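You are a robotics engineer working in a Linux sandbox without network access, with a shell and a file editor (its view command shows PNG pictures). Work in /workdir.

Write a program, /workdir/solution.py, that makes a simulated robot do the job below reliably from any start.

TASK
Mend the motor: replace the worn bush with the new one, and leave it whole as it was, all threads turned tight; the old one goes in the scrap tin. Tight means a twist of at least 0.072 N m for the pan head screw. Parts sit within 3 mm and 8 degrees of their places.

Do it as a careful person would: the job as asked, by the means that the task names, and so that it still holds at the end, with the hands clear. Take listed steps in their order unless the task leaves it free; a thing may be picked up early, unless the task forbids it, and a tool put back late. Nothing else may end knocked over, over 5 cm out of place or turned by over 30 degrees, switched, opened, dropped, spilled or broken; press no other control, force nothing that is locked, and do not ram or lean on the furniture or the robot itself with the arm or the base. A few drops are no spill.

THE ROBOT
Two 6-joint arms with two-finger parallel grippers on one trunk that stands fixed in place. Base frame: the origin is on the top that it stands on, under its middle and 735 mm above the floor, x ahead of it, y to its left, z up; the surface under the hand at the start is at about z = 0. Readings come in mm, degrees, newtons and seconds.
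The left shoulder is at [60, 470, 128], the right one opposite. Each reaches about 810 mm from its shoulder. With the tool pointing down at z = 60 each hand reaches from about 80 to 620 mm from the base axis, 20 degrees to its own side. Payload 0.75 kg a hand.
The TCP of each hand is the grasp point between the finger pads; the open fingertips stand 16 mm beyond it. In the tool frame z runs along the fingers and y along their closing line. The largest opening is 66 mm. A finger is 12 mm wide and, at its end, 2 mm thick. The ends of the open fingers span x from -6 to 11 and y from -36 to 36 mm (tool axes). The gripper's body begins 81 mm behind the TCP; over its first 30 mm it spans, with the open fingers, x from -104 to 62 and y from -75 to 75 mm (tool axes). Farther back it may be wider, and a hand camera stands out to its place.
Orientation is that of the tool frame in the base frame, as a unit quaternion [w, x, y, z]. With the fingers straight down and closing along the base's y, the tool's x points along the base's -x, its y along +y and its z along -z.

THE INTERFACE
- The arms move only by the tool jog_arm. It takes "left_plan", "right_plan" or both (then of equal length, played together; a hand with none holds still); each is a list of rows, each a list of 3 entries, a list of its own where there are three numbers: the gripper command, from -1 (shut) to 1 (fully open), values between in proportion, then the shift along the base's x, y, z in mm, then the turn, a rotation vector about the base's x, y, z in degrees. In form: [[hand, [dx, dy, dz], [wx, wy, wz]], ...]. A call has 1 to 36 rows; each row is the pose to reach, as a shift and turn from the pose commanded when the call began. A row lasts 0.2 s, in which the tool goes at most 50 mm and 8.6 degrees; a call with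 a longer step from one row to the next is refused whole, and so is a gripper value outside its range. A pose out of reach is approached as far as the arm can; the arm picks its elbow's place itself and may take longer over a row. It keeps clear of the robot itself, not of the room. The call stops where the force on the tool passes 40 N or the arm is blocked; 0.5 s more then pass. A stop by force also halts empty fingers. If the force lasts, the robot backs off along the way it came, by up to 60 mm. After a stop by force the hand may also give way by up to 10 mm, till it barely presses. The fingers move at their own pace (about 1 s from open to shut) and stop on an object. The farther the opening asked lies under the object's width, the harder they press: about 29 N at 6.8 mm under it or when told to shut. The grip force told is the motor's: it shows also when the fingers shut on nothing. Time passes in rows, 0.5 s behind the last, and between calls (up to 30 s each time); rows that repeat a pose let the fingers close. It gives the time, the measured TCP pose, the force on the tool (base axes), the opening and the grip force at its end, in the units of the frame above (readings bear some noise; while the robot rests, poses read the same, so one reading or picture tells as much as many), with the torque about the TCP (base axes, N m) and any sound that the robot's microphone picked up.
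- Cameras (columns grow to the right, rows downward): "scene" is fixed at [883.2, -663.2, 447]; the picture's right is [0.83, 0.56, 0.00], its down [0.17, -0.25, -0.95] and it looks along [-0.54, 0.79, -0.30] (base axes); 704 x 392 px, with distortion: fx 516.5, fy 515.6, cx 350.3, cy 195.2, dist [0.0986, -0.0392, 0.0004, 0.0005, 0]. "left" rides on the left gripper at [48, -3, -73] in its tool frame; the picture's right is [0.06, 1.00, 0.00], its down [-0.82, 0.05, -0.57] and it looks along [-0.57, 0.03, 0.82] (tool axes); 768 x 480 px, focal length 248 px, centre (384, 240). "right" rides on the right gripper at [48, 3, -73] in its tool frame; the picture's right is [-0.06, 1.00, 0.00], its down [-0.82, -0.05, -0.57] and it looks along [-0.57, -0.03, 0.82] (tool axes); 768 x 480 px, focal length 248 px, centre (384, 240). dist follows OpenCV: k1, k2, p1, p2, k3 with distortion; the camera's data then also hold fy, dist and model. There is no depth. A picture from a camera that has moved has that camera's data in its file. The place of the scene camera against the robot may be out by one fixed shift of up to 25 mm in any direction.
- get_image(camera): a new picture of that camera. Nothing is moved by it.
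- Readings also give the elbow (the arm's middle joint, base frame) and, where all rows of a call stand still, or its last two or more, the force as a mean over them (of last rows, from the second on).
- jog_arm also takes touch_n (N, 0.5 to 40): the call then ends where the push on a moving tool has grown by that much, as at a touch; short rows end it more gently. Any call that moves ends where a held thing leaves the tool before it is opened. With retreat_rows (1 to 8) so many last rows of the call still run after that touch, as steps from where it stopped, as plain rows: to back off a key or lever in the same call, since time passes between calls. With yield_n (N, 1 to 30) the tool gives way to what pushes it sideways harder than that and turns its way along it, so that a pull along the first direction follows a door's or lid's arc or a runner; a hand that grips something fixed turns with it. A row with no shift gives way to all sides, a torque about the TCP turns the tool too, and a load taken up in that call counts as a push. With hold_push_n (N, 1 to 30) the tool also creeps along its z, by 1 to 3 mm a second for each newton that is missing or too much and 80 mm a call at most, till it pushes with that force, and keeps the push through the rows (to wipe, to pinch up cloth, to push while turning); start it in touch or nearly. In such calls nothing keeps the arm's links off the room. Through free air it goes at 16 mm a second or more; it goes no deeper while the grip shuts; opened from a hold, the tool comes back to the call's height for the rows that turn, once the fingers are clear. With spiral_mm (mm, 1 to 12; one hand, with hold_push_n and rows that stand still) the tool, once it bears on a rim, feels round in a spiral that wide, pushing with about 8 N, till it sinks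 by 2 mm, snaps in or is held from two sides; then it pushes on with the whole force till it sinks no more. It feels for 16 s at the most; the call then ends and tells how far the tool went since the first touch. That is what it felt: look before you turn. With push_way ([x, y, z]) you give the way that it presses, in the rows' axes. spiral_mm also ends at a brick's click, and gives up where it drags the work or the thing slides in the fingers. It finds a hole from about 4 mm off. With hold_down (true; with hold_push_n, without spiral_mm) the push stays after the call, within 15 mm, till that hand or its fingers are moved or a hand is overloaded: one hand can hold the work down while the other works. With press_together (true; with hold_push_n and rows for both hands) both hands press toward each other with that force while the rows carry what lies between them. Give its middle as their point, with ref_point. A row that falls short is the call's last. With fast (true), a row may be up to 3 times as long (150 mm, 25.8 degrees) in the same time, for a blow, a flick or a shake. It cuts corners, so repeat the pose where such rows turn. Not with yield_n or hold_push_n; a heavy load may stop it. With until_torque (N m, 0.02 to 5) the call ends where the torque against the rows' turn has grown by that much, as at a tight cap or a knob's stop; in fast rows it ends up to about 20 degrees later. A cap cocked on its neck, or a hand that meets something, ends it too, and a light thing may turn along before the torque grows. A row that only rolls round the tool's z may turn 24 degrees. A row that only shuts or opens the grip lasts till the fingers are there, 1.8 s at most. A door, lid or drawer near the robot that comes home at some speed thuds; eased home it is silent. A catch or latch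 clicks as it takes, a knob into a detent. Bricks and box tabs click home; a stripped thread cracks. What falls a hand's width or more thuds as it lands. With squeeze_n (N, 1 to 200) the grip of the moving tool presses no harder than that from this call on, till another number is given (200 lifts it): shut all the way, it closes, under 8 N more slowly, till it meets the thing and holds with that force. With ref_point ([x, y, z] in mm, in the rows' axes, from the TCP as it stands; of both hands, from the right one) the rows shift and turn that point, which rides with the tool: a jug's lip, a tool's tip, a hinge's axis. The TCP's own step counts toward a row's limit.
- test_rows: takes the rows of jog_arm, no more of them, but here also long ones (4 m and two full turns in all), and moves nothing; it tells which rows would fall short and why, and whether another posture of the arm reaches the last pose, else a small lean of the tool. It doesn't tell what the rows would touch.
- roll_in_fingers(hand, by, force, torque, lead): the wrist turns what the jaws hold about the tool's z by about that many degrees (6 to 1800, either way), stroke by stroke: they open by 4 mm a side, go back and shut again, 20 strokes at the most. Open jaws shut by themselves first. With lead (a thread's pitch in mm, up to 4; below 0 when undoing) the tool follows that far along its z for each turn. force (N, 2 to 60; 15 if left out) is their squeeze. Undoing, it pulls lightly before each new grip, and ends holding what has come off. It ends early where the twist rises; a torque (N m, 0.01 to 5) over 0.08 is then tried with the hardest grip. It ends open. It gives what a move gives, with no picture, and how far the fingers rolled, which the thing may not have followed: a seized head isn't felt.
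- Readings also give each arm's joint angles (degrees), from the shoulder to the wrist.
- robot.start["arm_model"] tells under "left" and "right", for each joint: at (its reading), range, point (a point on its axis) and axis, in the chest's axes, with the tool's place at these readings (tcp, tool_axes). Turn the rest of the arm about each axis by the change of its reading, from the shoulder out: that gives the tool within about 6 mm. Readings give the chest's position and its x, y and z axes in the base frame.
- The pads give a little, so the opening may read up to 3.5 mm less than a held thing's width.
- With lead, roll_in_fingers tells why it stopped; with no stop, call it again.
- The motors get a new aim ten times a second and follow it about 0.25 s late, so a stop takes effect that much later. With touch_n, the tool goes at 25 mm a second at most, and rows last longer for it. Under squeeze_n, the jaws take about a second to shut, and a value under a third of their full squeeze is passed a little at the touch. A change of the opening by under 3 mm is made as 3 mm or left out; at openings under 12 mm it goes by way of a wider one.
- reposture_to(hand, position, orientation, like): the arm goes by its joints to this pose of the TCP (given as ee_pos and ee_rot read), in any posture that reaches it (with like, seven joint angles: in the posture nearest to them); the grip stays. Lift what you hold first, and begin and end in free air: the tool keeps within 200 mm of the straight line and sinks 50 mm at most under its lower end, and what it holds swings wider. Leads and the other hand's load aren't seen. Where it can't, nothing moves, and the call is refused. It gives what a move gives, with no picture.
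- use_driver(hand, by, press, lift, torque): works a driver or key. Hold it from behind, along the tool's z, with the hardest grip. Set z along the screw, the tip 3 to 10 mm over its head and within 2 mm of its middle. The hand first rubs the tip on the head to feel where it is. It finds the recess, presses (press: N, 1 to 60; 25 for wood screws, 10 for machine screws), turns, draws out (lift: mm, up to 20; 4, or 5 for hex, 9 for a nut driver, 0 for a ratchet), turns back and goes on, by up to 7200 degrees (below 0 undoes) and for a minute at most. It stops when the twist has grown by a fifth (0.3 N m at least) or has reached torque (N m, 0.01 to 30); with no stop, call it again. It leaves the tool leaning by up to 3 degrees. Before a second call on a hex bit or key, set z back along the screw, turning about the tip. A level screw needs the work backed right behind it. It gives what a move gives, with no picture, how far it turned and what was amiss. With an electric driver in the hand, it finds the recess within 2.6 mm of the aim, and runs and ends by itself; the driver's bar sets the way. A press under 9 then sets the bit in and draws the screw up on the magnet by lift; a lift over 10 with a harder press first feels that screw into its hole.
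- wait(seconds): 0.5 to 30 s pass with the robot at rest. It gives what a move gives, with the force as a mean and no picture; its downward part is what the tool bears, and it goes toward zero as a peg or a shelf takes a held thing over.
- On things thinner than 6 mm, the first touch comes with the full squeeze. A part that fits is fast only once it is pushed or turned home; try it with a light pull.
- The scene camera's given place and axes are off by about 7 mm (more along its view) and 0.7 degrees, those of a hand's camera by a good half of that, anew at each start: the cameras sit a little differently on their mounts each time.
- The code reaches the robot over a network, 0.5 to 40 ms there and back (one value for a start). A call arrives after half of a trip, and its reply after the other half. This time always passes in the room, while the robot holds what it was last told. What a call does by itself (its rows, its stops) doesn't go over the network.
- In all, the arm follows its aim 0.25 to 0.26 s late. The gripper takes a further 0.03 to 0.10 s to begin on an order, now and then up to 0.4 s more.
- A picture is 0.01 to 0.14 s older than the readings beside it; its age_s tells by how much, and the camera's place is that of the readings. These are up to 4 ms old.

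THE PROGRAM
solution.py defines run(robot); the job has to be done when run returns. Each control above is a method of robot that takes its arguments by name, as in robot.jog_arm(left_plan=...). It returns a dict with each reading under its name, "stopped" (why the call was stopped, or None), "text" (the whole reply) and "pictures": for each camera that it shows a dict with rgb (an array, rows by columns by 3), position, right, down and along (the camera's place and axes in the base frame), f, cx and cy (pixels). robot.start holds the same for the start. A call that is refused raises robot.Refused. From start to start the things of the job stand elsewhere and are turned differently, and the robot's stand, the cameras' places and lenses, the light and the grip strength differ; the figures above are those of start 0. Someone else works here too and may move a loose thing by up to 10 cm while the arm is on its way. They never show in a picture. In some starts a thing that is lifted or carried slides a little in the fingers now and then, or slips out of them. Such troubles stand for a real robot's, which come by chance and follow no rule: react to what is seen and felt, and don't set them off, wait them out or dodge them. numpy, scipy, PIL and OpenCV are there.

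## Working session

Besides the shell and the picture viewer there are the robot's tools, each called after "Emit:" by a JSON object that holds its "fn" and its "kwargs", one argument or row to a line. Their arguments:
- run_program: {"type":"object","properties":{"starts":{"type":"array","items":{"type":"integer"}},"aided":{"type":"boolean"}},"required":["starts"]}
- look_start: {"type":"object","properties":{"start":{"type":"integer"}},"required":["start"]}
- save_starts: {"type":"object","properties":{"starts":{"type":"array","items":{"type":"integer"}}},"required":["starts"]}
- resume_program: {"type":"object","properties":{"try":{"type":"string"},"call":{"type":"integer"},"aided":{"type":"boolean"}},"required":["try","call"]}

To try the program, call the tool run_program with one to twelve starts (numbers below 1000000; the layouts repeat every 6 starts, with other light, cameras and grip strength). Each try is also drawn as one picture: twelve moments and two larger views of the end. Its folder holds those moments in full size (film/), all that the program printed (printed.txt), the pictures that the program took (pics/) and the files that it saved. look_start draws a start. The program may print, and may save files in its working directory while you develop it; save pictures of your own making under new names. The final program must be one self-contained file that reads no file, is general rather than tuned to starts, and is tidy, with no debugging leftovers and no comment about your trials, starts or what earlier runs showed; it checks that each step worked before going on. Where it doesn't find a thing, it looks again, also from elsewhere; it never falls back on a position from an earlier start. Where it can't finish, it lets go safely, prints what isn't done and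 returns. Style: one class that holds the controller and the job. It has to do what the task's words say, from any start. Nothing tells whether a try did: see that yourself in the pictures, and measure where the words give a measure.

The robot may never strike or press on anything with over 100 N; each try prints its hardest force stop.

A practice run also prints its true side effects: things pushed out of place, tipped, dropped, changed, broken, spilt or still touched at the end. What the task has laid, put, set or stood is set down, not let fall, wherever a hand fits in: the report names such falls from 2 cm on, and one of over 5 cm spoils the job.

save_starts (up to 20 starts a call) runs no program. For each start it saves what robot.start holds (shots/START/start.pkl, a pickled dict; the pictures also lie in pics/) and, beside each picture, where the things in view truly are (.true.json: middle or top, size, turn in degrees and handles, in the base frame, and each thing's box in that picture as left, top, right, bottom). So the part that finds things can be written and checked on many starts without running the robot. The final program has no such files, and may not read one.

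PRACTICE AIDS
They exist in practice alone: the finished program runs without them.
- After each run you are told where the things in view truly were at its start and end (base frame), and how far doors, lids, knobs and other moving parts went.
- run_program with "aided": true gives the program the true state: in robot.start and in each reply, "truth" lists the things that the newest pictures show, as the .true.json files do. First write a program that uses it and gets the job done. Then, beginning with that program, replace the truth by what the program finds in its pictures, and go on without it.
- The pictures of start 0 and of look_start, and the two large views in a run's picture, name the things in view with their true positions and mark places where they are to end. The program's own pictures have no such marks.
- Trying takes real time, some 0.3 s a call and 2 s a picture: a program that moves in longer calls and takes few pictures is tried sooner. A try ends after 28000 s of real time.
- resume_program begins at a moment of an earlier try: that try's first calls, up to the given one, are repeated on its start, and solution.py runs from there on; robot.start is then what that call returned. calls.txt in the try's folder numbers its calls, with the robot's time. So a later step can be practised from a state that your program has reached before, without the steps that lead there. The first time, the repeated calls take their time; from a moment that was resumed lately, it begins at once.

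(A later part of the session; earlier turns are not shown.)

```bash
cd /workdir; wc -l dev/core.py; cat dev/exp33.py; cat mk.sh; cat L
```

```text
1709 dev/core.py
def T(s,*n):
    return [(t['name'][-8:],t['centre'],t['yaw'],t['tilt']) for t in s.robot.truth or [] if any(k in t['name'] for k in n) and 'centre' in t]
class D2(Dev):
    def let_go(s,hand,gap=None):
        r=s.load[hand]; super().let_go(hand,gap)
        if r: s.look(hand); s.log('LEFT',r.name,T(s,'head' if r is SCREW_HEAD else r.name.split()[-1]))
def trial(s,name,f):
    s.log('=====',name)
    try: f()
    except Exception:
        s.log(traceback.format_exc()[-700:]); s.stand_down('right')
    s.checkpoint(name)
def topple(s,ring,place,heading):
    held=s.pick_up('right',ring); s.carry('right',held,place+25*UP)
    ax=leaning(heading,-32 if ring.height>10 else 10); s.glide('right',place+(ring.radius+14)*UP,about_z(0)@ax,held.foot); s.let_go('right')
def views(s):
    near=s.places[BOSS]+41*UP
    for sh in ((0,0),(12,0),(0,12)): s.look_down('right',near+[*sh,0],145)
def go(s):
    s.places[BOSS]=np.r_[s.parked_cap[:2],12]; s.wood={'left':np.array([0.21,0.05,-0.26]),'right':np.array([0.23,0.06,-0.29])}
    trial(s,'parked',lambda:(views(s),s.park_cap('right'),views(s)))
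    trial(s,'screws',lambda:s.restore_screws('right'))
    s.look_down('right',s.places[BOSS]+41*UP,145); s.log('TRUTH',T(s,'head','cap'))
def run(robot):
    s=D2(robot,'/workdir/runs/057_start105/ck_way.pkl'); s.guarded(lambda: go(s))
#!/bin/bash
cd /workdir; cat dev/core.py dev/devtools.py dev/$1.py > solution.py; python3 -m py_compile solution.py
#!/bin/bash
cat $(ls -d /workdir/runs/* | tail -1)/log.txt | grep -v "] view" | cut -c1-${1:-330}
```

```bash
cd /workdir; sed -n 1,520p dev/core.py
```

```text
from collections import namedtuple
from contextlib import suppress
from itertools import cycle

import cv2
import numpy as np
from scipy.ndimage import map_coordinates, percentile_filter
from scipy.optimize import least_squares
from scipy.spatial.transform import Rotation

HANDS = ("left", "right")
JOINTS = [0, 1, 3, 4, 5, 6]
UP = np.array([0.0, 0.0, 1.0])
DOWN = np.diag([-1.0, 1.0, -1.0])
FULL_GAP = 66.0
TIP = np.array([0.0, 0.0, 16.0])
PAD = np.array([3.0, 0.0, 16.0])
CORNER = np.array([8.5, 0.0, 16.0])
WRIST_TO_TCP = 199.7
MAX_REACH = 596.0
CAMERA_AT = {"left": np.array([47.6, -2.8, -72.6]), "right": np.array([47.8, 2.8, -72.5])}
CAMERA_TURN = {"left": (-28.05, -26.47, 83.61), "right": (-26.9, -28.52, 90.19)}
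TIP_CORNERS_X = (8.5, -1.9)
TAP_SCATTER = np.array([0.03, 0.05, 0.1, 0.09, 0.14, 0.1])
SOFTNESS = np.array([0.0, 0.016, 0.012, 0.04, 0.04, 0.0])

BOARD_Z = 12.0
LOW_Z = 75.0
SAFE_Z = 195.0
POST_Z = 111.6
CAP_Z = 115.0
SHAFT_Z = 162.0
CAP_HEIGHT = 41.0
CLEAR_Z = SHAFT_Z + 14
CAP_CLEAR_Z = SHAFT_Z + CAP_HEIGHT + 10
CAP_LEAN = 17.0
CAP_ROLL = -156.0
RING_LEAN = 18.0
SCREW_ANGLES = (225, 45, 315, 135)
SCREW_CIRCLE = 36.0
SCREW_LENGTH = 14.0
THREAD_LENGTH = 5.0
PITCH = 0.8
STROKE_LOSS = 10.0
THREAD_TURN = THREAD_LENGTH / PITCH * 360
# A torque stop goes by what exceeds the wrist's friction: at FIRM the true twist has already passed TIGHT.
# The strokes that follow aim for TIGHT as told by the stop itself, which is close to what the fingers can hold.
FIRM = 0.05
TIGHT = 0.072
TIN_SIZE = (90.0, 110.0)
TIN_RIM_Z = 32.0
TIN_FLOOR_Z = 16.0

LOOKOUTS = ((410, -70), (400, -150), (350, -20), (480, -130), (420, -260), (330, -120))
SEARCH_SHIFTS = ((0, 0), (-50, 60), (-50, -60), (50, 0), (10, 120), (10, -120))
# Places of the fingertips for calibration: short of the cap, height over it, lean and roll.
CAP_VIEWS = {"right": ((10, 80, 14, 0), (10, 70, 12, 75), (25, 68, 8, 150), (0, 68, 17, 160), (10, 70, 20, 75),
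                       (10, 70, 14, -60), (-10, 70, 30, 0), (110, 70, 25, 0), (25, 68, 8, -20)),
             "left": ((20, 80, 14, 0), (20, 70, 12, 75), (50, 68, 8, 150), (20, 70, 14, -60), (10, 70, 33, 0), (140, 70, 25, 0))}

# hold: height of the fingertips over the foot; opening: the gap at which they pass it, and pass between the posts;
# seat: height of the foot in the motor; lead: height of the first narrow bore over the foot;
# tint: logarithms of the wall's red/green, green/blue and brightness against the board's;
# mouth: the bore at the foot, if the two ends differ.
Ring = namedtuple("Ring", "name radius bore height hold opening soft seat lead tint mouth", defaults=[None] * 7)
SLINGER = Ring("oil slinger", 10.0, 4.5, 8.0, 3.4, 35.0, True, 110.0, 0.0, (0.65, -0.11, -0.87))
RETAINER = Ring("bush retainer", 14.4, 5.0, 30.0, 15.0, 38.0, False, 80.0, 28.0, (0.02, 0.05, -0.26), 12.5)
FELT = Ring("felt ring", 11.0, 4.5, 8.0, 2.8, 36.0, True, 100.0, 0.0, (0.01, 0.2, -0.5))
WORN_BUSH = Ring("worn bush", 8.0, 4.6, 20.0, 12.0, 31.0, False, 80.0, 0.0, (0.1, 0.11, -0.85))
NEW_BUSH = Ring("new bush", 8.0, 4.4, 20.0, 12.0, 31.0, False, 80.0, 0.0, (0.2, 0.43, -0.55))
BOSS = Ring("cap's boss", 15.75, 12.5, 18.0, 10.0, 47.0)
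SCREW_HEAD = Ring("screw head", 4.4, 3.0, 3.5, 0.0, 17.0)
TINT_SPREAD = (0.24, 0.22, 0.55)

# Where the parts are laid out, from the motor's axis. Both arms reach the bushes' place.
HAND_OVER = (-95, 95)
LAYOUT = {BOSS: (70, -260), SLINGER: (-55, -150), RETAINER: (-45, -215), FELT: (-55, -280),
          WORN_BUSH: HAND_OVER, NEW_BUSH: HAND_OVER}
# Each hand's free place for turning a fallen thing, and the way along which the tool has room to slant there.
STAGE = {"right": (120, -145), "left": (0, 190)}
STAGE_HEADING = -6.0

# A thing in the fingers, in the tool's frame.
Held = namedtuple("Held", "ring foot axis")
Cap = namedtuple("Cap", "top axes")


def turn(vector):
    """Rotation matrix of a rotation vector in degrees."""
    return cv2.Rodrigues(np.radians(np.asarray(vector, float)))[0]


def turn_of(matrix):
    """Rotation vector in degrees of a rotation matrix."""
    return Rotation.from_matrix(matrix).as_rotvec(degrees=True)


def about_z(angle):
    return turn([0, 0, angle])


def unit(vector):
    vector = np.asarray(vector, float)
    return vector / np.linalg.norm(vector, axis=-1, keepdims=True)


def polar(radius, angle, z=0.0):
    angle = np.radians(angle)
    return np.stack(np.broadcast_arrays(radius * np.cos(angle), radius * np.sin(angle), z), -1).astype(float)


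def bearing(vector):
    return float(np.degrees(np.arctan2(vector[1], vector[0])))


def wrap(angle, period=360.0):
    return (angle + period / 2) % period - period / 2


def leaning(heading, lean, roll=0.0):
    """Tool axes that lean toward a heading; at roll 0 the camera is behind the fingers."""
    return about_z(heading) @ turn([0, -lean, 0]) @ DOWN @ about_z(roll)


def level_grid(reach, step):
    steps = np.arange(-reach, reach + step / 2, step)
    return np.stack(np.meshgrid(steps, steps, [0.0]), -1)[:, :, 0]


def sample(image, pixels):
    return map_coordinates(image, [pixels[..., 1], pixels[..., 0]], order=1, mode="nearest")


def project(view, points):
    local = (np.asarray(points, float) - view["at"]) @ view["axes"]
    return local[..., :2] / np.maximum(local[..., 2:], 1e-3) * view["f"] + view["centre"]


def in_sight(view, points):
    return (np.abs(project(view, points) - view["centre"]) < view["centre"]).all(-1)


def rays(view, pixels):
    flat = (np.asarray(pixels, float) - view["centre"]) / view["f"]
    return np.concatenate([flat, np.ones_like(flat[..., :1])], -1) @ view["axes"].T


def on_level(view, pixels, z):
    ray = rays(view, pixels)
    return view["at"] + ray * (z - view["at"][2]) / np.minimum(ray[..., 2:], -1e-6)


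def colours(image, pixels):
    flat = pixels.reshape(-1, pixels.shape[-2], 2).astype(np.float32)
    return cv2.remap(image, flat, None, cv2.INTER_LINEAR, borderMode=cv2.BORDER_REPLICATE).reshape(*pixels.shape[:-1], 3)


def tones(view, points):
    """Logarithms of the colours seen at points."""
    return np.log(colours(view["rgb"], project(view, points)) + 25)


def hue(tone):
    return tone - tone.mean(-1, keepdims=True)


def contrast(image, pixels, steps):
    first, second = colours(image, pixels + steps), colours(image, pixels - steps)
    return np.linalg.norm(first - second, axis=-1), (first + second).mean(-1) / 2 + 25


def ring_outline(view, ring, foot, axis=UP, swell=0.0):
    """Pixels along a ring's visible edges, and the normals there. Takes many places at once."""
    foot = np.asarray(foot, float)[..., None, :]
    sight = view["at"] - foot
    near = unit(sight - (sight @ axis)[..., None] * axis)
    angle = np.radians(np.r_[0:360:15, 0:360:22.5, -60:61:15, [-87, 87] * 3])[:, None]
    radius = np.repeat([ring.radius + swell, ring.bore, ring.radius + swell], [24, 16, 15])[:, None]
    height = np.repeat([1, 0, 0.25, 0.5, 0.75], [40, 9, 2, 2, 2])[:, None] * ring.height
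    outward = np.cos(angle) * near + np.sin(angle) * np.cross(axis, near)
    points = foot + radius * outward + height * axis
    along = np.cross(axis, outward)
    along[..., -6:, :] = axis
    pixels = project(view, points)
    return pixels, unit(project(view, points + 0.1 * along) - pixels + 1e-9)[..., ::-1] * [-1, 1]


def outline_score(image, view, ring, feet, axis=UP):
    """How well a ring's outline lies on the picture's edges, for each of many places."""
    pixels, normals = ring_outline(view, ring, feet, axis)
    step, level = contrast(image, pixels, 1.5 * normals)
    return np.sqrt(np.clip(step / level, 0, 0.4)).mean(1)


def match_screw(points, evidence):
    """Lays a screw's shape over evidence (-1 to 1) that was sampled every half millimetre on a level grid.
    Gives the best score, the place of the head on the grid's level and the way from the tip to the head."""
    (along, across), best = np.moveaxis(level_grid(20, 0.5), -1, 0)[:2], (-np.inf,)
    ways = unit([points[0, 1] - points[0, 0], points[1, 0] - points[0, 0]])
    for cos, sin, _ in polar(1, np.arange(0, 360, 4)):
        back, side = -along * cos - across * sin, np.abs(across * cos - along * sin)
        shape = np.uint8((back > -2.4) & (back < 16) & (side < np.where(back < 2.4, 4.3, 2.1)))
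        band = cv2.dilate(shape, np.ones((11, 11))) - cv2.dilate(shape, np.ones((3, 3)))
        score = (cv2.filter2D(np.float32(evidence), -1, np.float32(shape))
                 - cv2.filter2D(np.float32(evidence > 0), -1, np.float32(band)) / 2) / shape.sum()
        best = max(best, (score.max(), np.unravel_index(score.argmax(), score.shape), (cos, sin) @ ways), key=lambda entry: entry[0])
    score, cell, axis = best
    return score, points[cell], axis


VENTS = np.concatenate([
    polar(radius, sector + (np.arange(count) - (count - 1) / 2) * pitch)
    for sector in (0, 90, 180, 270)
    for radius, pitch, count in ((24.5, 22.0, 3), (34.0, 15.4, 4), (43.5, 13.0, 5))])
# Points on the open motor, from the foot of its axis: the shaft, the posts, the body and its box.
MOTOR_OUTLINE = np.concatenate([polar(0, 0, [130, SHAFT_Z]), polar(45, np.arange(45, 360, 90), POST_Z),
                                polar(48, np.arange(0, 360, 20), 75), polar(80, [165, 180, 195], 60)])


class Unfinished(Exception):
    """The job cannot go on."""


class Stopped(Unfinished):
    """A move through free air ended early."""


class Slipped(Unfinished):
    """A thing has left the fingers."""


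class MotorRepair:
    def __init__(self, robot):
        self.robot = robot
        self.chain, self.shoulder = {}, {}
        chest = np.array(robot.start["chest position"], float)
        for hand in HANDS:
            model = robot.start["arm_model"][hand]
            left, _, right = np.linalg.svd(np.array(model["tool_axes"]).T)
            self.chain[hand] = dict(
                zero=np.array(model["at"])[JOINTS], limits=np.array(model["range"])[JOINTS],
                points=np.array(model["point"])[JOINTS] + chest, axes=unit(np.array(model["axis"])[JOINTS]),
                tcp=np.array(model["tcp"]) + chest, tool=left @ right)
            self.shoulder[hand] = self.chain[hand]["points"][1]
        self.joints, self.reading, self.snaps = {}, None, 0
        self.note(robot.start)
        self.aim = {hand: self.joints[hand] + self.band(hand, self.joints[hand]).mean(0) for hand in HANDS}
        self.band_shift = {hand: np.zeros((2, 6)) for hand in HANDS}
        self.grip = {hand: 1.0 for hand in HANDS}
        self.errors = {hand: np.zeros(12) for hand in HANDS}
        self.load = {hand: None for hand in HANDS}
        self.motor, self.places, self.wood = None, {}, {}

    def log(self, *a):
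        pass

    # ---------------------------------------------------------------- kinematics

    def forward(self, hand, joints):
        """TCP position, tool axes and Jacobian (mm and degrees per degree) at these joint angles."""
        chain = self.chain[hand]
        axes, shift, points, lines = np.eye(3), np.zeros(3), [], []
        for point, axis, angle in zip(chain["points"], chain["axes"], joints - chain["zero"]):
            points.append(axes @ point + shift)
            lines.append(axes @ axis)
            axes = axes @ turn(axis * angle)
            shift = points[-1] - axes @ point
        position = axes @ chain["tcp"] + shift
        lines = np.array(lines)
        jacobian = np.vstack([np.radians(np.cross(lines, position - np.array(points))).T, lines.T])
        return position, axes @ chain["tool"], jacobian

    def inverse(self, hand, position, axes, joints):
        limits = self.chain[hand]["limits"] + [[4, -4]] * 6
        limits[2, 0] = 19.0
        weight = np.array([1, 1, 1, 3, 3, 3.0])
        for _ in range(60):
            now, now_axes, jacobian = self.forward(hand, joints)
            miss = np.r_[position - now, turn_of(axes @ now_axes.T)] * weight
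            if np.linalg.norm(miss) < 0.01:
                break
            jacobian = jacobian * weight[:, None]
            step = np.linalg.solve(jacobian.T @ jacobian + 0.003 * np.eye(6), jacobian.T @ miss)
            joints = np.clip(joints + step * min(1, 10 / np.abs(step).max()), limits[:, 0], limits[:, 1])
        return joints, np.linalg.norm(miss)

    def note(self, reply):
        """Keeps a reply, and the joint angles that fit its coarse angles and its finer pose best."""
        self.reading = reply
        self.snaps += "snap" in reply.get("text", "").partition("heard:")[2]
        for hand in HANDS:
            coarse = np.array(reply[hand + "_joint angles"], float)[JOINTS]
            position, axes, jacobian = self.forward(hand, coarse)
            read_axes = Rotation.from_quat(np.roll(reply[hand + "_ee_rot"], -1)).as_matrix()
            miss = np.r_[reply[hand + "_ee_pos"] - position, turn_of(read_axes @ axes.T)]
            weight = np.array([10, 10, 10, 15, 15, 15.0])
            self.joints[hand] = coarse + np.linalg.lstsq(
                np.vstack([jacobian * weight[:, None], 25 * np.eye(6)]), np.r_[miss * weight, np.zeros(6)], rcond=None)[0]
        return reply

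    def pose(self, hand, point=TIP):
        """Where a point of the tool truly is, and the tool's true axes."""
        position, axes, _ = self.forward(hand, self.joints[hand] + self.errors[hand][:6])
        return position + axes @ point, axes

    def gap(self, hand):
        return self.reading[hand + "_finger_gap"]

    def attitude(self, hand, place, lean=0.0, roll=0.0):
        """Tool axes that lean away from the shoulder; at roll 0 the camera is on the shoulder's side."""
        return leaning(bearing(place - self.shoulder[hand]), lean, roll)

    def least_lean(self, hand, place, reach=MAX_REACH):
        """The least lean with which the fingertips reach this place."""
        way = place - self.shoulder[hand]
        leans = np.arange(0.0, 70.0, 0.25)
        tool = polar(WRIST_TO_TCP + TIP[2], leans)
        return leans[np.argmax(np.hypot(np.linalg.norm(way[:2]) - tool[:, 1], way[2] + tool[:, 0]) <= reach)]

    # ---------------------------------------------------------------- motion

    def band(self, hand, joints):
        """How far each joint's aim leads it when it creeps down (row 0) or up (row 1) against friction."""
        position, axes, _ = self.forward(hand, joints)
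        load = np.linalg.norm((position - WRIST_TO_TCP * axes[:, 2] - self.shoulder[hand])[:2]) - 400
        return np.array([[-0.25, -1.52 - 0.0058 * load, -1.05, -0.2, -0.3, -0.3],
                         [0.28, -0.32 - 0.0015 * load, 0.05, 0.2, 0.15, 0.35]])

    def send(self, hand, aims, gaps=None, **options):
        """Plays a list of joint aims, and of finger openings if given, as rows of jog_arm. Tells whether all ran."""
        plan, last = [], self.aim[hand]
        for aim, gap in zip(aims, gaps or [None] * len(aims)):
            (before, before_axes, _), (after, after_axes, _) = self.forward(hand, last), self.forward(hand, aim)
            only_rolls = np.array_equal(aim[:5], last[:5])
            swing = np.linalg.norm(turn_of(after_axes @ before_axes.T)) / (23.5 if only_rolls else 8.2)
            count = int(max(np.linalg.norm(after - before) / 45, swing)) + 1
            plan += [(way, gap) for way in np.linspace(last, aim, count + 1)[1:]]
            last = aim
        for first in range(0, len(plan), 36):
            start, start_axes, _ = self.forward(hand, self.aim[hand])
            rows = []
            for aim, gap in plan[first:first + 36]:
                position, axes, _ = self.forward(hand, aim)
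                if gap is not None:
                    self.grip[hand] = float(np.clip(2 * gap / FULL_GAP - 1, -1, 1))
                rows.append([self.grip[hand], (position - start).tolist(), turn_of(axes @ start_axes.T).tolist()])
            reply = self.note(self.robot.jog_arm(**{hand + "_plan": rows}, **options))
            self.aim[hand] = aim
            if reply["stopped"]:
                self.log("STOP", reply["stopped"])
                self.hold_here(hand)
            self.check_loads(hand if "left the tool" in (reply["stopped"] or "") else None)
            if reply["stopped"]:
                return False
        return True

    def check_loads(self, emptied):
        """If a hand has lost its load, takes it clear with the fingers nearly shut and breaks off what is being done."""
        for hand, ring in self.load.items():
            if ring and (hand == emptied or not self.holds(hand, ring)):
                self.log("SLIPPED", ring.name, self.pose(hand)[0], self.gap(hand))
                self.let_go(hand, self.gap(hand) + 7)
                raise Slipped(f"the {ring.name} slipped out of the fingers")

    def hold_here(self, hand):
        """Gives the arm an absolute aim that holds it where it stands, after the robot moved the aim by itself."""
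        self.band_shift[hand][:] = 0
        self.aim[hand] = self.joints[hand] + self.band(hand, self.joints[hand]).mean(0)
        self.fix_aim(hand)

    def fix_aim(self, hand):
        position, axes, _ = self.forward(hand, self.aim[hand])
        try:
            self.note(self.robot.reposture_to(hand=hand, position=position.tolist(),
                                              orientation=np.roll(Rotation.from_matrix(axes).as_quat(), 1).tolist()))
        except self.robot.Refused as refusal:
            self.log("REFUSED", refusal)
            self.aim[hand] = self.joints[hand].copy()

    def learn_band(self, hand, before, heading):
        """Updates the friction band from how the joints followed a move through free air."""
        joints = self.joints[hand]
        lead = self.aim[hand] - joints - self.band(hand, joints)
        shift = self.band_shift[hand]
        for j in range(6):
            if heading[j]:
                side = int(heading[j] > 0)
                if (joints[j] - before[j]) * heading[j] > 0.5:
                    shift[:, j] += 0.4 * np.clip(lead[side, j] - shift[side, j], -1, 1)

    def follow(self, hand, poses, point=TIP, free=True):
        """Carries a point of the tool through poses, with the aim leading each joint by its friction.
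        A free move is one that should touch nothing."""
        offsets = self.errors[hand][:6]
        before = joints = self.joints[hand]
        lead = self.aim[hand] - joints
        anchor, heading, aims = joints.copy(), np.zeros(6), []
        for index, (place, axes) in enumerate(poses, 1):
            joints, miss = self.inverse(hand, place - axes @ point, axes, joints + offsets)
            joints = joints - offsets
            if miss > (2 if index == len(poses) else 25):
                raise Unfinished(f"a place is out of the {hand} arm's reach")
            moving = np.abs(joints - anchor) > 0.08
            heading[moving] = np.sign(joints - anchor)[moving]
            anchor[moving] = joints[moving]
            band = self.band(hand, joints) + self.band_shift[hand]
            lead = np.where(heading > 0, band[1], np.where(heading < 0, band[0], lead))
            aims.append(joints + lead)
        done = self.send(hand, aims)
        if free and not done:
            raise Stopped(f"the {hand} arm was stopped on its way")
        if free:
            self.learn_band(hand, before, heading)

    def glide(self, hand, place, axes=None, point=TIP, step=25.0, free=True):
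        """Carries a point of the tool along a straight line."""
        origin, origin_axes = self.pose(hand, point)
        swing = np.zeros(3) if axes is None else turn_of(axes @ origin_axes.T)
        count = int(max(np.linalg.norm(place - origin) / step, np.linalg.norm(swing) / 6.0)) + 1
        shares = np.arange(1, count + 1) / count
        poses = [(origin + (place - origin) * share, turn(swing * share) @ origin_axes) for share in shares]
        self.follow(hand, poses, point, free)

    def lean_and_roll(self, hand):
        place, axes = self.pose(hand)
        lean = np.degrees(np.arcsin(axes[:, 2] @ unit((place - self.shoulder[hand]) * [1, 1, 0])))
        roll = bearing(self.attitude(hand, place, lean).T @ axes[:, 0])
        return lean, roll

    def travel(self, hand, place, lean=0.0, roll=None, step=30.0, free=True):
        """Carries the fingertips along a straight line, leaning more than asked only where the reach demands.
        Without a roll, the tool also keeps its sideways slant."""
        origin, origin_axes = self.pose(hand)
        first = np.array(self.lean_and_roll(hand))
        last = np.array([max(lean, self.least_lean(hand, place)), first[1] if roll is None else roll])
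        rest = turn_of(origin_axes @ self.attitude(hand, origin, *first).T)
        swing = np.linalg.norm(np.r_[last - first, rest]) + abs(bearing(place - self.shoulder[hand]) - bearing(origin - self.shoulder[hand]))
        count = int(max(np.linalg.norm(place - origin) / step, swing / 6.5)) + 1
        poses, straighten = [], roll is not None
        for share in np.arange(1, count + 1) / count:
            way, (lean, roll) = origin + (place - origin) * share, first + (last - first) * share
            poses.append((way, turn(rest * (1 - share * straighten)) @ self.attitude(hand, way, max(lean, self.least_lean(hand, way)), roll)))
        self.follow(hand, poses, free=free)

    def rise(self, hand, z, step=12.0):
        """Lifts the fingertips straight up to a height."""
        place = self.pose(hand)[0]
        if place[2] < z - 4:
            self.travel(hand, np.r_[place[:2], z], self.lean_and_roll(hand)[0], step=step, free=False)

    def must_keep_high(self, hand, place):
        """Whether the way to a place leads past the motor or over the parts that are laid out."""
        way = np.linspace(self.pose(hand)[0], place, 20)
        return hand == "right" or np.linalg.norm(way[:, :2] - self.motor[:2], axis=1).min() < 115

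    def go_over(self, hand, place, lean, roll=0.0):
        """Takes the fingertips up, across and down to a place, high enough to clear what they pass."""
        height = SAFE_Z if self.must_keep_high(hand, place) else LOW_Z
        if np.linalg.norm((place - self.pose(hand)[0])[:2]) > 20 or abs(self.lean_and_roll(hand)[1] - roll) > 20:
            self.rise(hand, height, step=25.0)
            self.travel(hand, np.r_[place[:2], max(height, place[2])], lean, roll)
        self.travel(hand, place, lean, roll)

    def poise(self, hand, place, axes):
        """Takes the fingertips well above a place, and only there slants the tool to these axes."""
        self.go_over(hand, place + 65 * UP, 12.0, bearing(self.attitude(hand, place).T @ axes[:, 0]))
        self.glide(hand, place + 45 * UP, axes)

    def resting_place(self, hand):
        return np.array([400.0, 330.0 * np.sign(self.shoulder[hand][1]), 230.0])

    def withdraw(self, hand):
        """Takes a hand up and out to its own side."""
        self.rise(hand, SAFE_Z)
        self.travel(hand, self.resting_place(hand), 0.0, 0.0)

    def settle(self, hand, place, axes, point=TIP, within=0.4, height=0.8, angle=2.0, tries=14):
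        """Taps the sticking joints along till a point of the tool rests at a place."""
        scale, known = 1 / np.array([within, within, height, angle, angle, angle]), self.band_shift[hand].copy()
        for attempt in range(tries + 1):
            before = self.joints[hand]
            position, now_axes, jacobian = self.forward(hand, before + self.errors[hand][:6])
            arm = now_axes @ point
            miss = np.r_[place - position - arm, turn_of(axes @ now_axes.T)] * scale
            self.log("  settle", miss / scale)
            if max(np.linalg.norm(miss[:2]), abs(miss[2]), np.linalg.norm(miss[3:])) < 1:
                self.log("settled", attempt, miss / scale)
                return
            if attempt == tries:
                self.log("UNSETTLED", attempt, miss / scale)
                self.band_shift[hand] = known
                return
            jacobian[:3] += np.radians(np.cross(jacobian[3:].T, arm)).T
            step = self.cheapest_step(jacobian * scale[:, None], miss)
            heading = np.sign(step)
            nominal = self.band(hand, before)
            band = nominal + self.band_shift[hand]
            middle = before + band.mean(0)
            tap = middle + heading * 0.6 * (band[1] - band[0]) + 1.4 * step
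            if not self.send(hand, [tap, middle + step]):
                return
            short = np.clip(step - (self.joints[hand] - before), -0.3, 0.3)
            for j in np.flatnonzero(heading):
                self.band_shift[hand][int(heading[j] > 0), j] += 0.6 * short[j]
            width = np.diff(self.band_shift[hand], axis=0)[0]
            kept = np.clip(width, *(np.diff(nominal, axis=0) * [[-0.4], [0.8]]))
            self.band_shift[hand] = self.band_shift[hand].mean(0) + kept * [[-0.5], [0.5]]

    @staticmethod
    def cheapest_step(jacobian, miss):
        """The joint step that makes up a miss while moving as few joints as it can."""
        best = (np.inf, None)
        lever = np.linalg.norm(jacobian, axis=0)
        for choice in range(1, 64):
            used = [j for j in range(6) if choice >> j & 1]
            step = np.zeros(6)
            part = jacobian[:, used]
            step[used] = np.linalg.solve(part.T @ part + 0.5 * np.eye(len(used)), part.T @ miss)
            doubt = lever * (TAP_SCATTER + 0.15 * np.abs(step)) * (step != 0)
            cost = np.sum((jacobian @ step - miss) ** 2) + 0.5 * step @ step + 0.5 * doubt @ doubt
```

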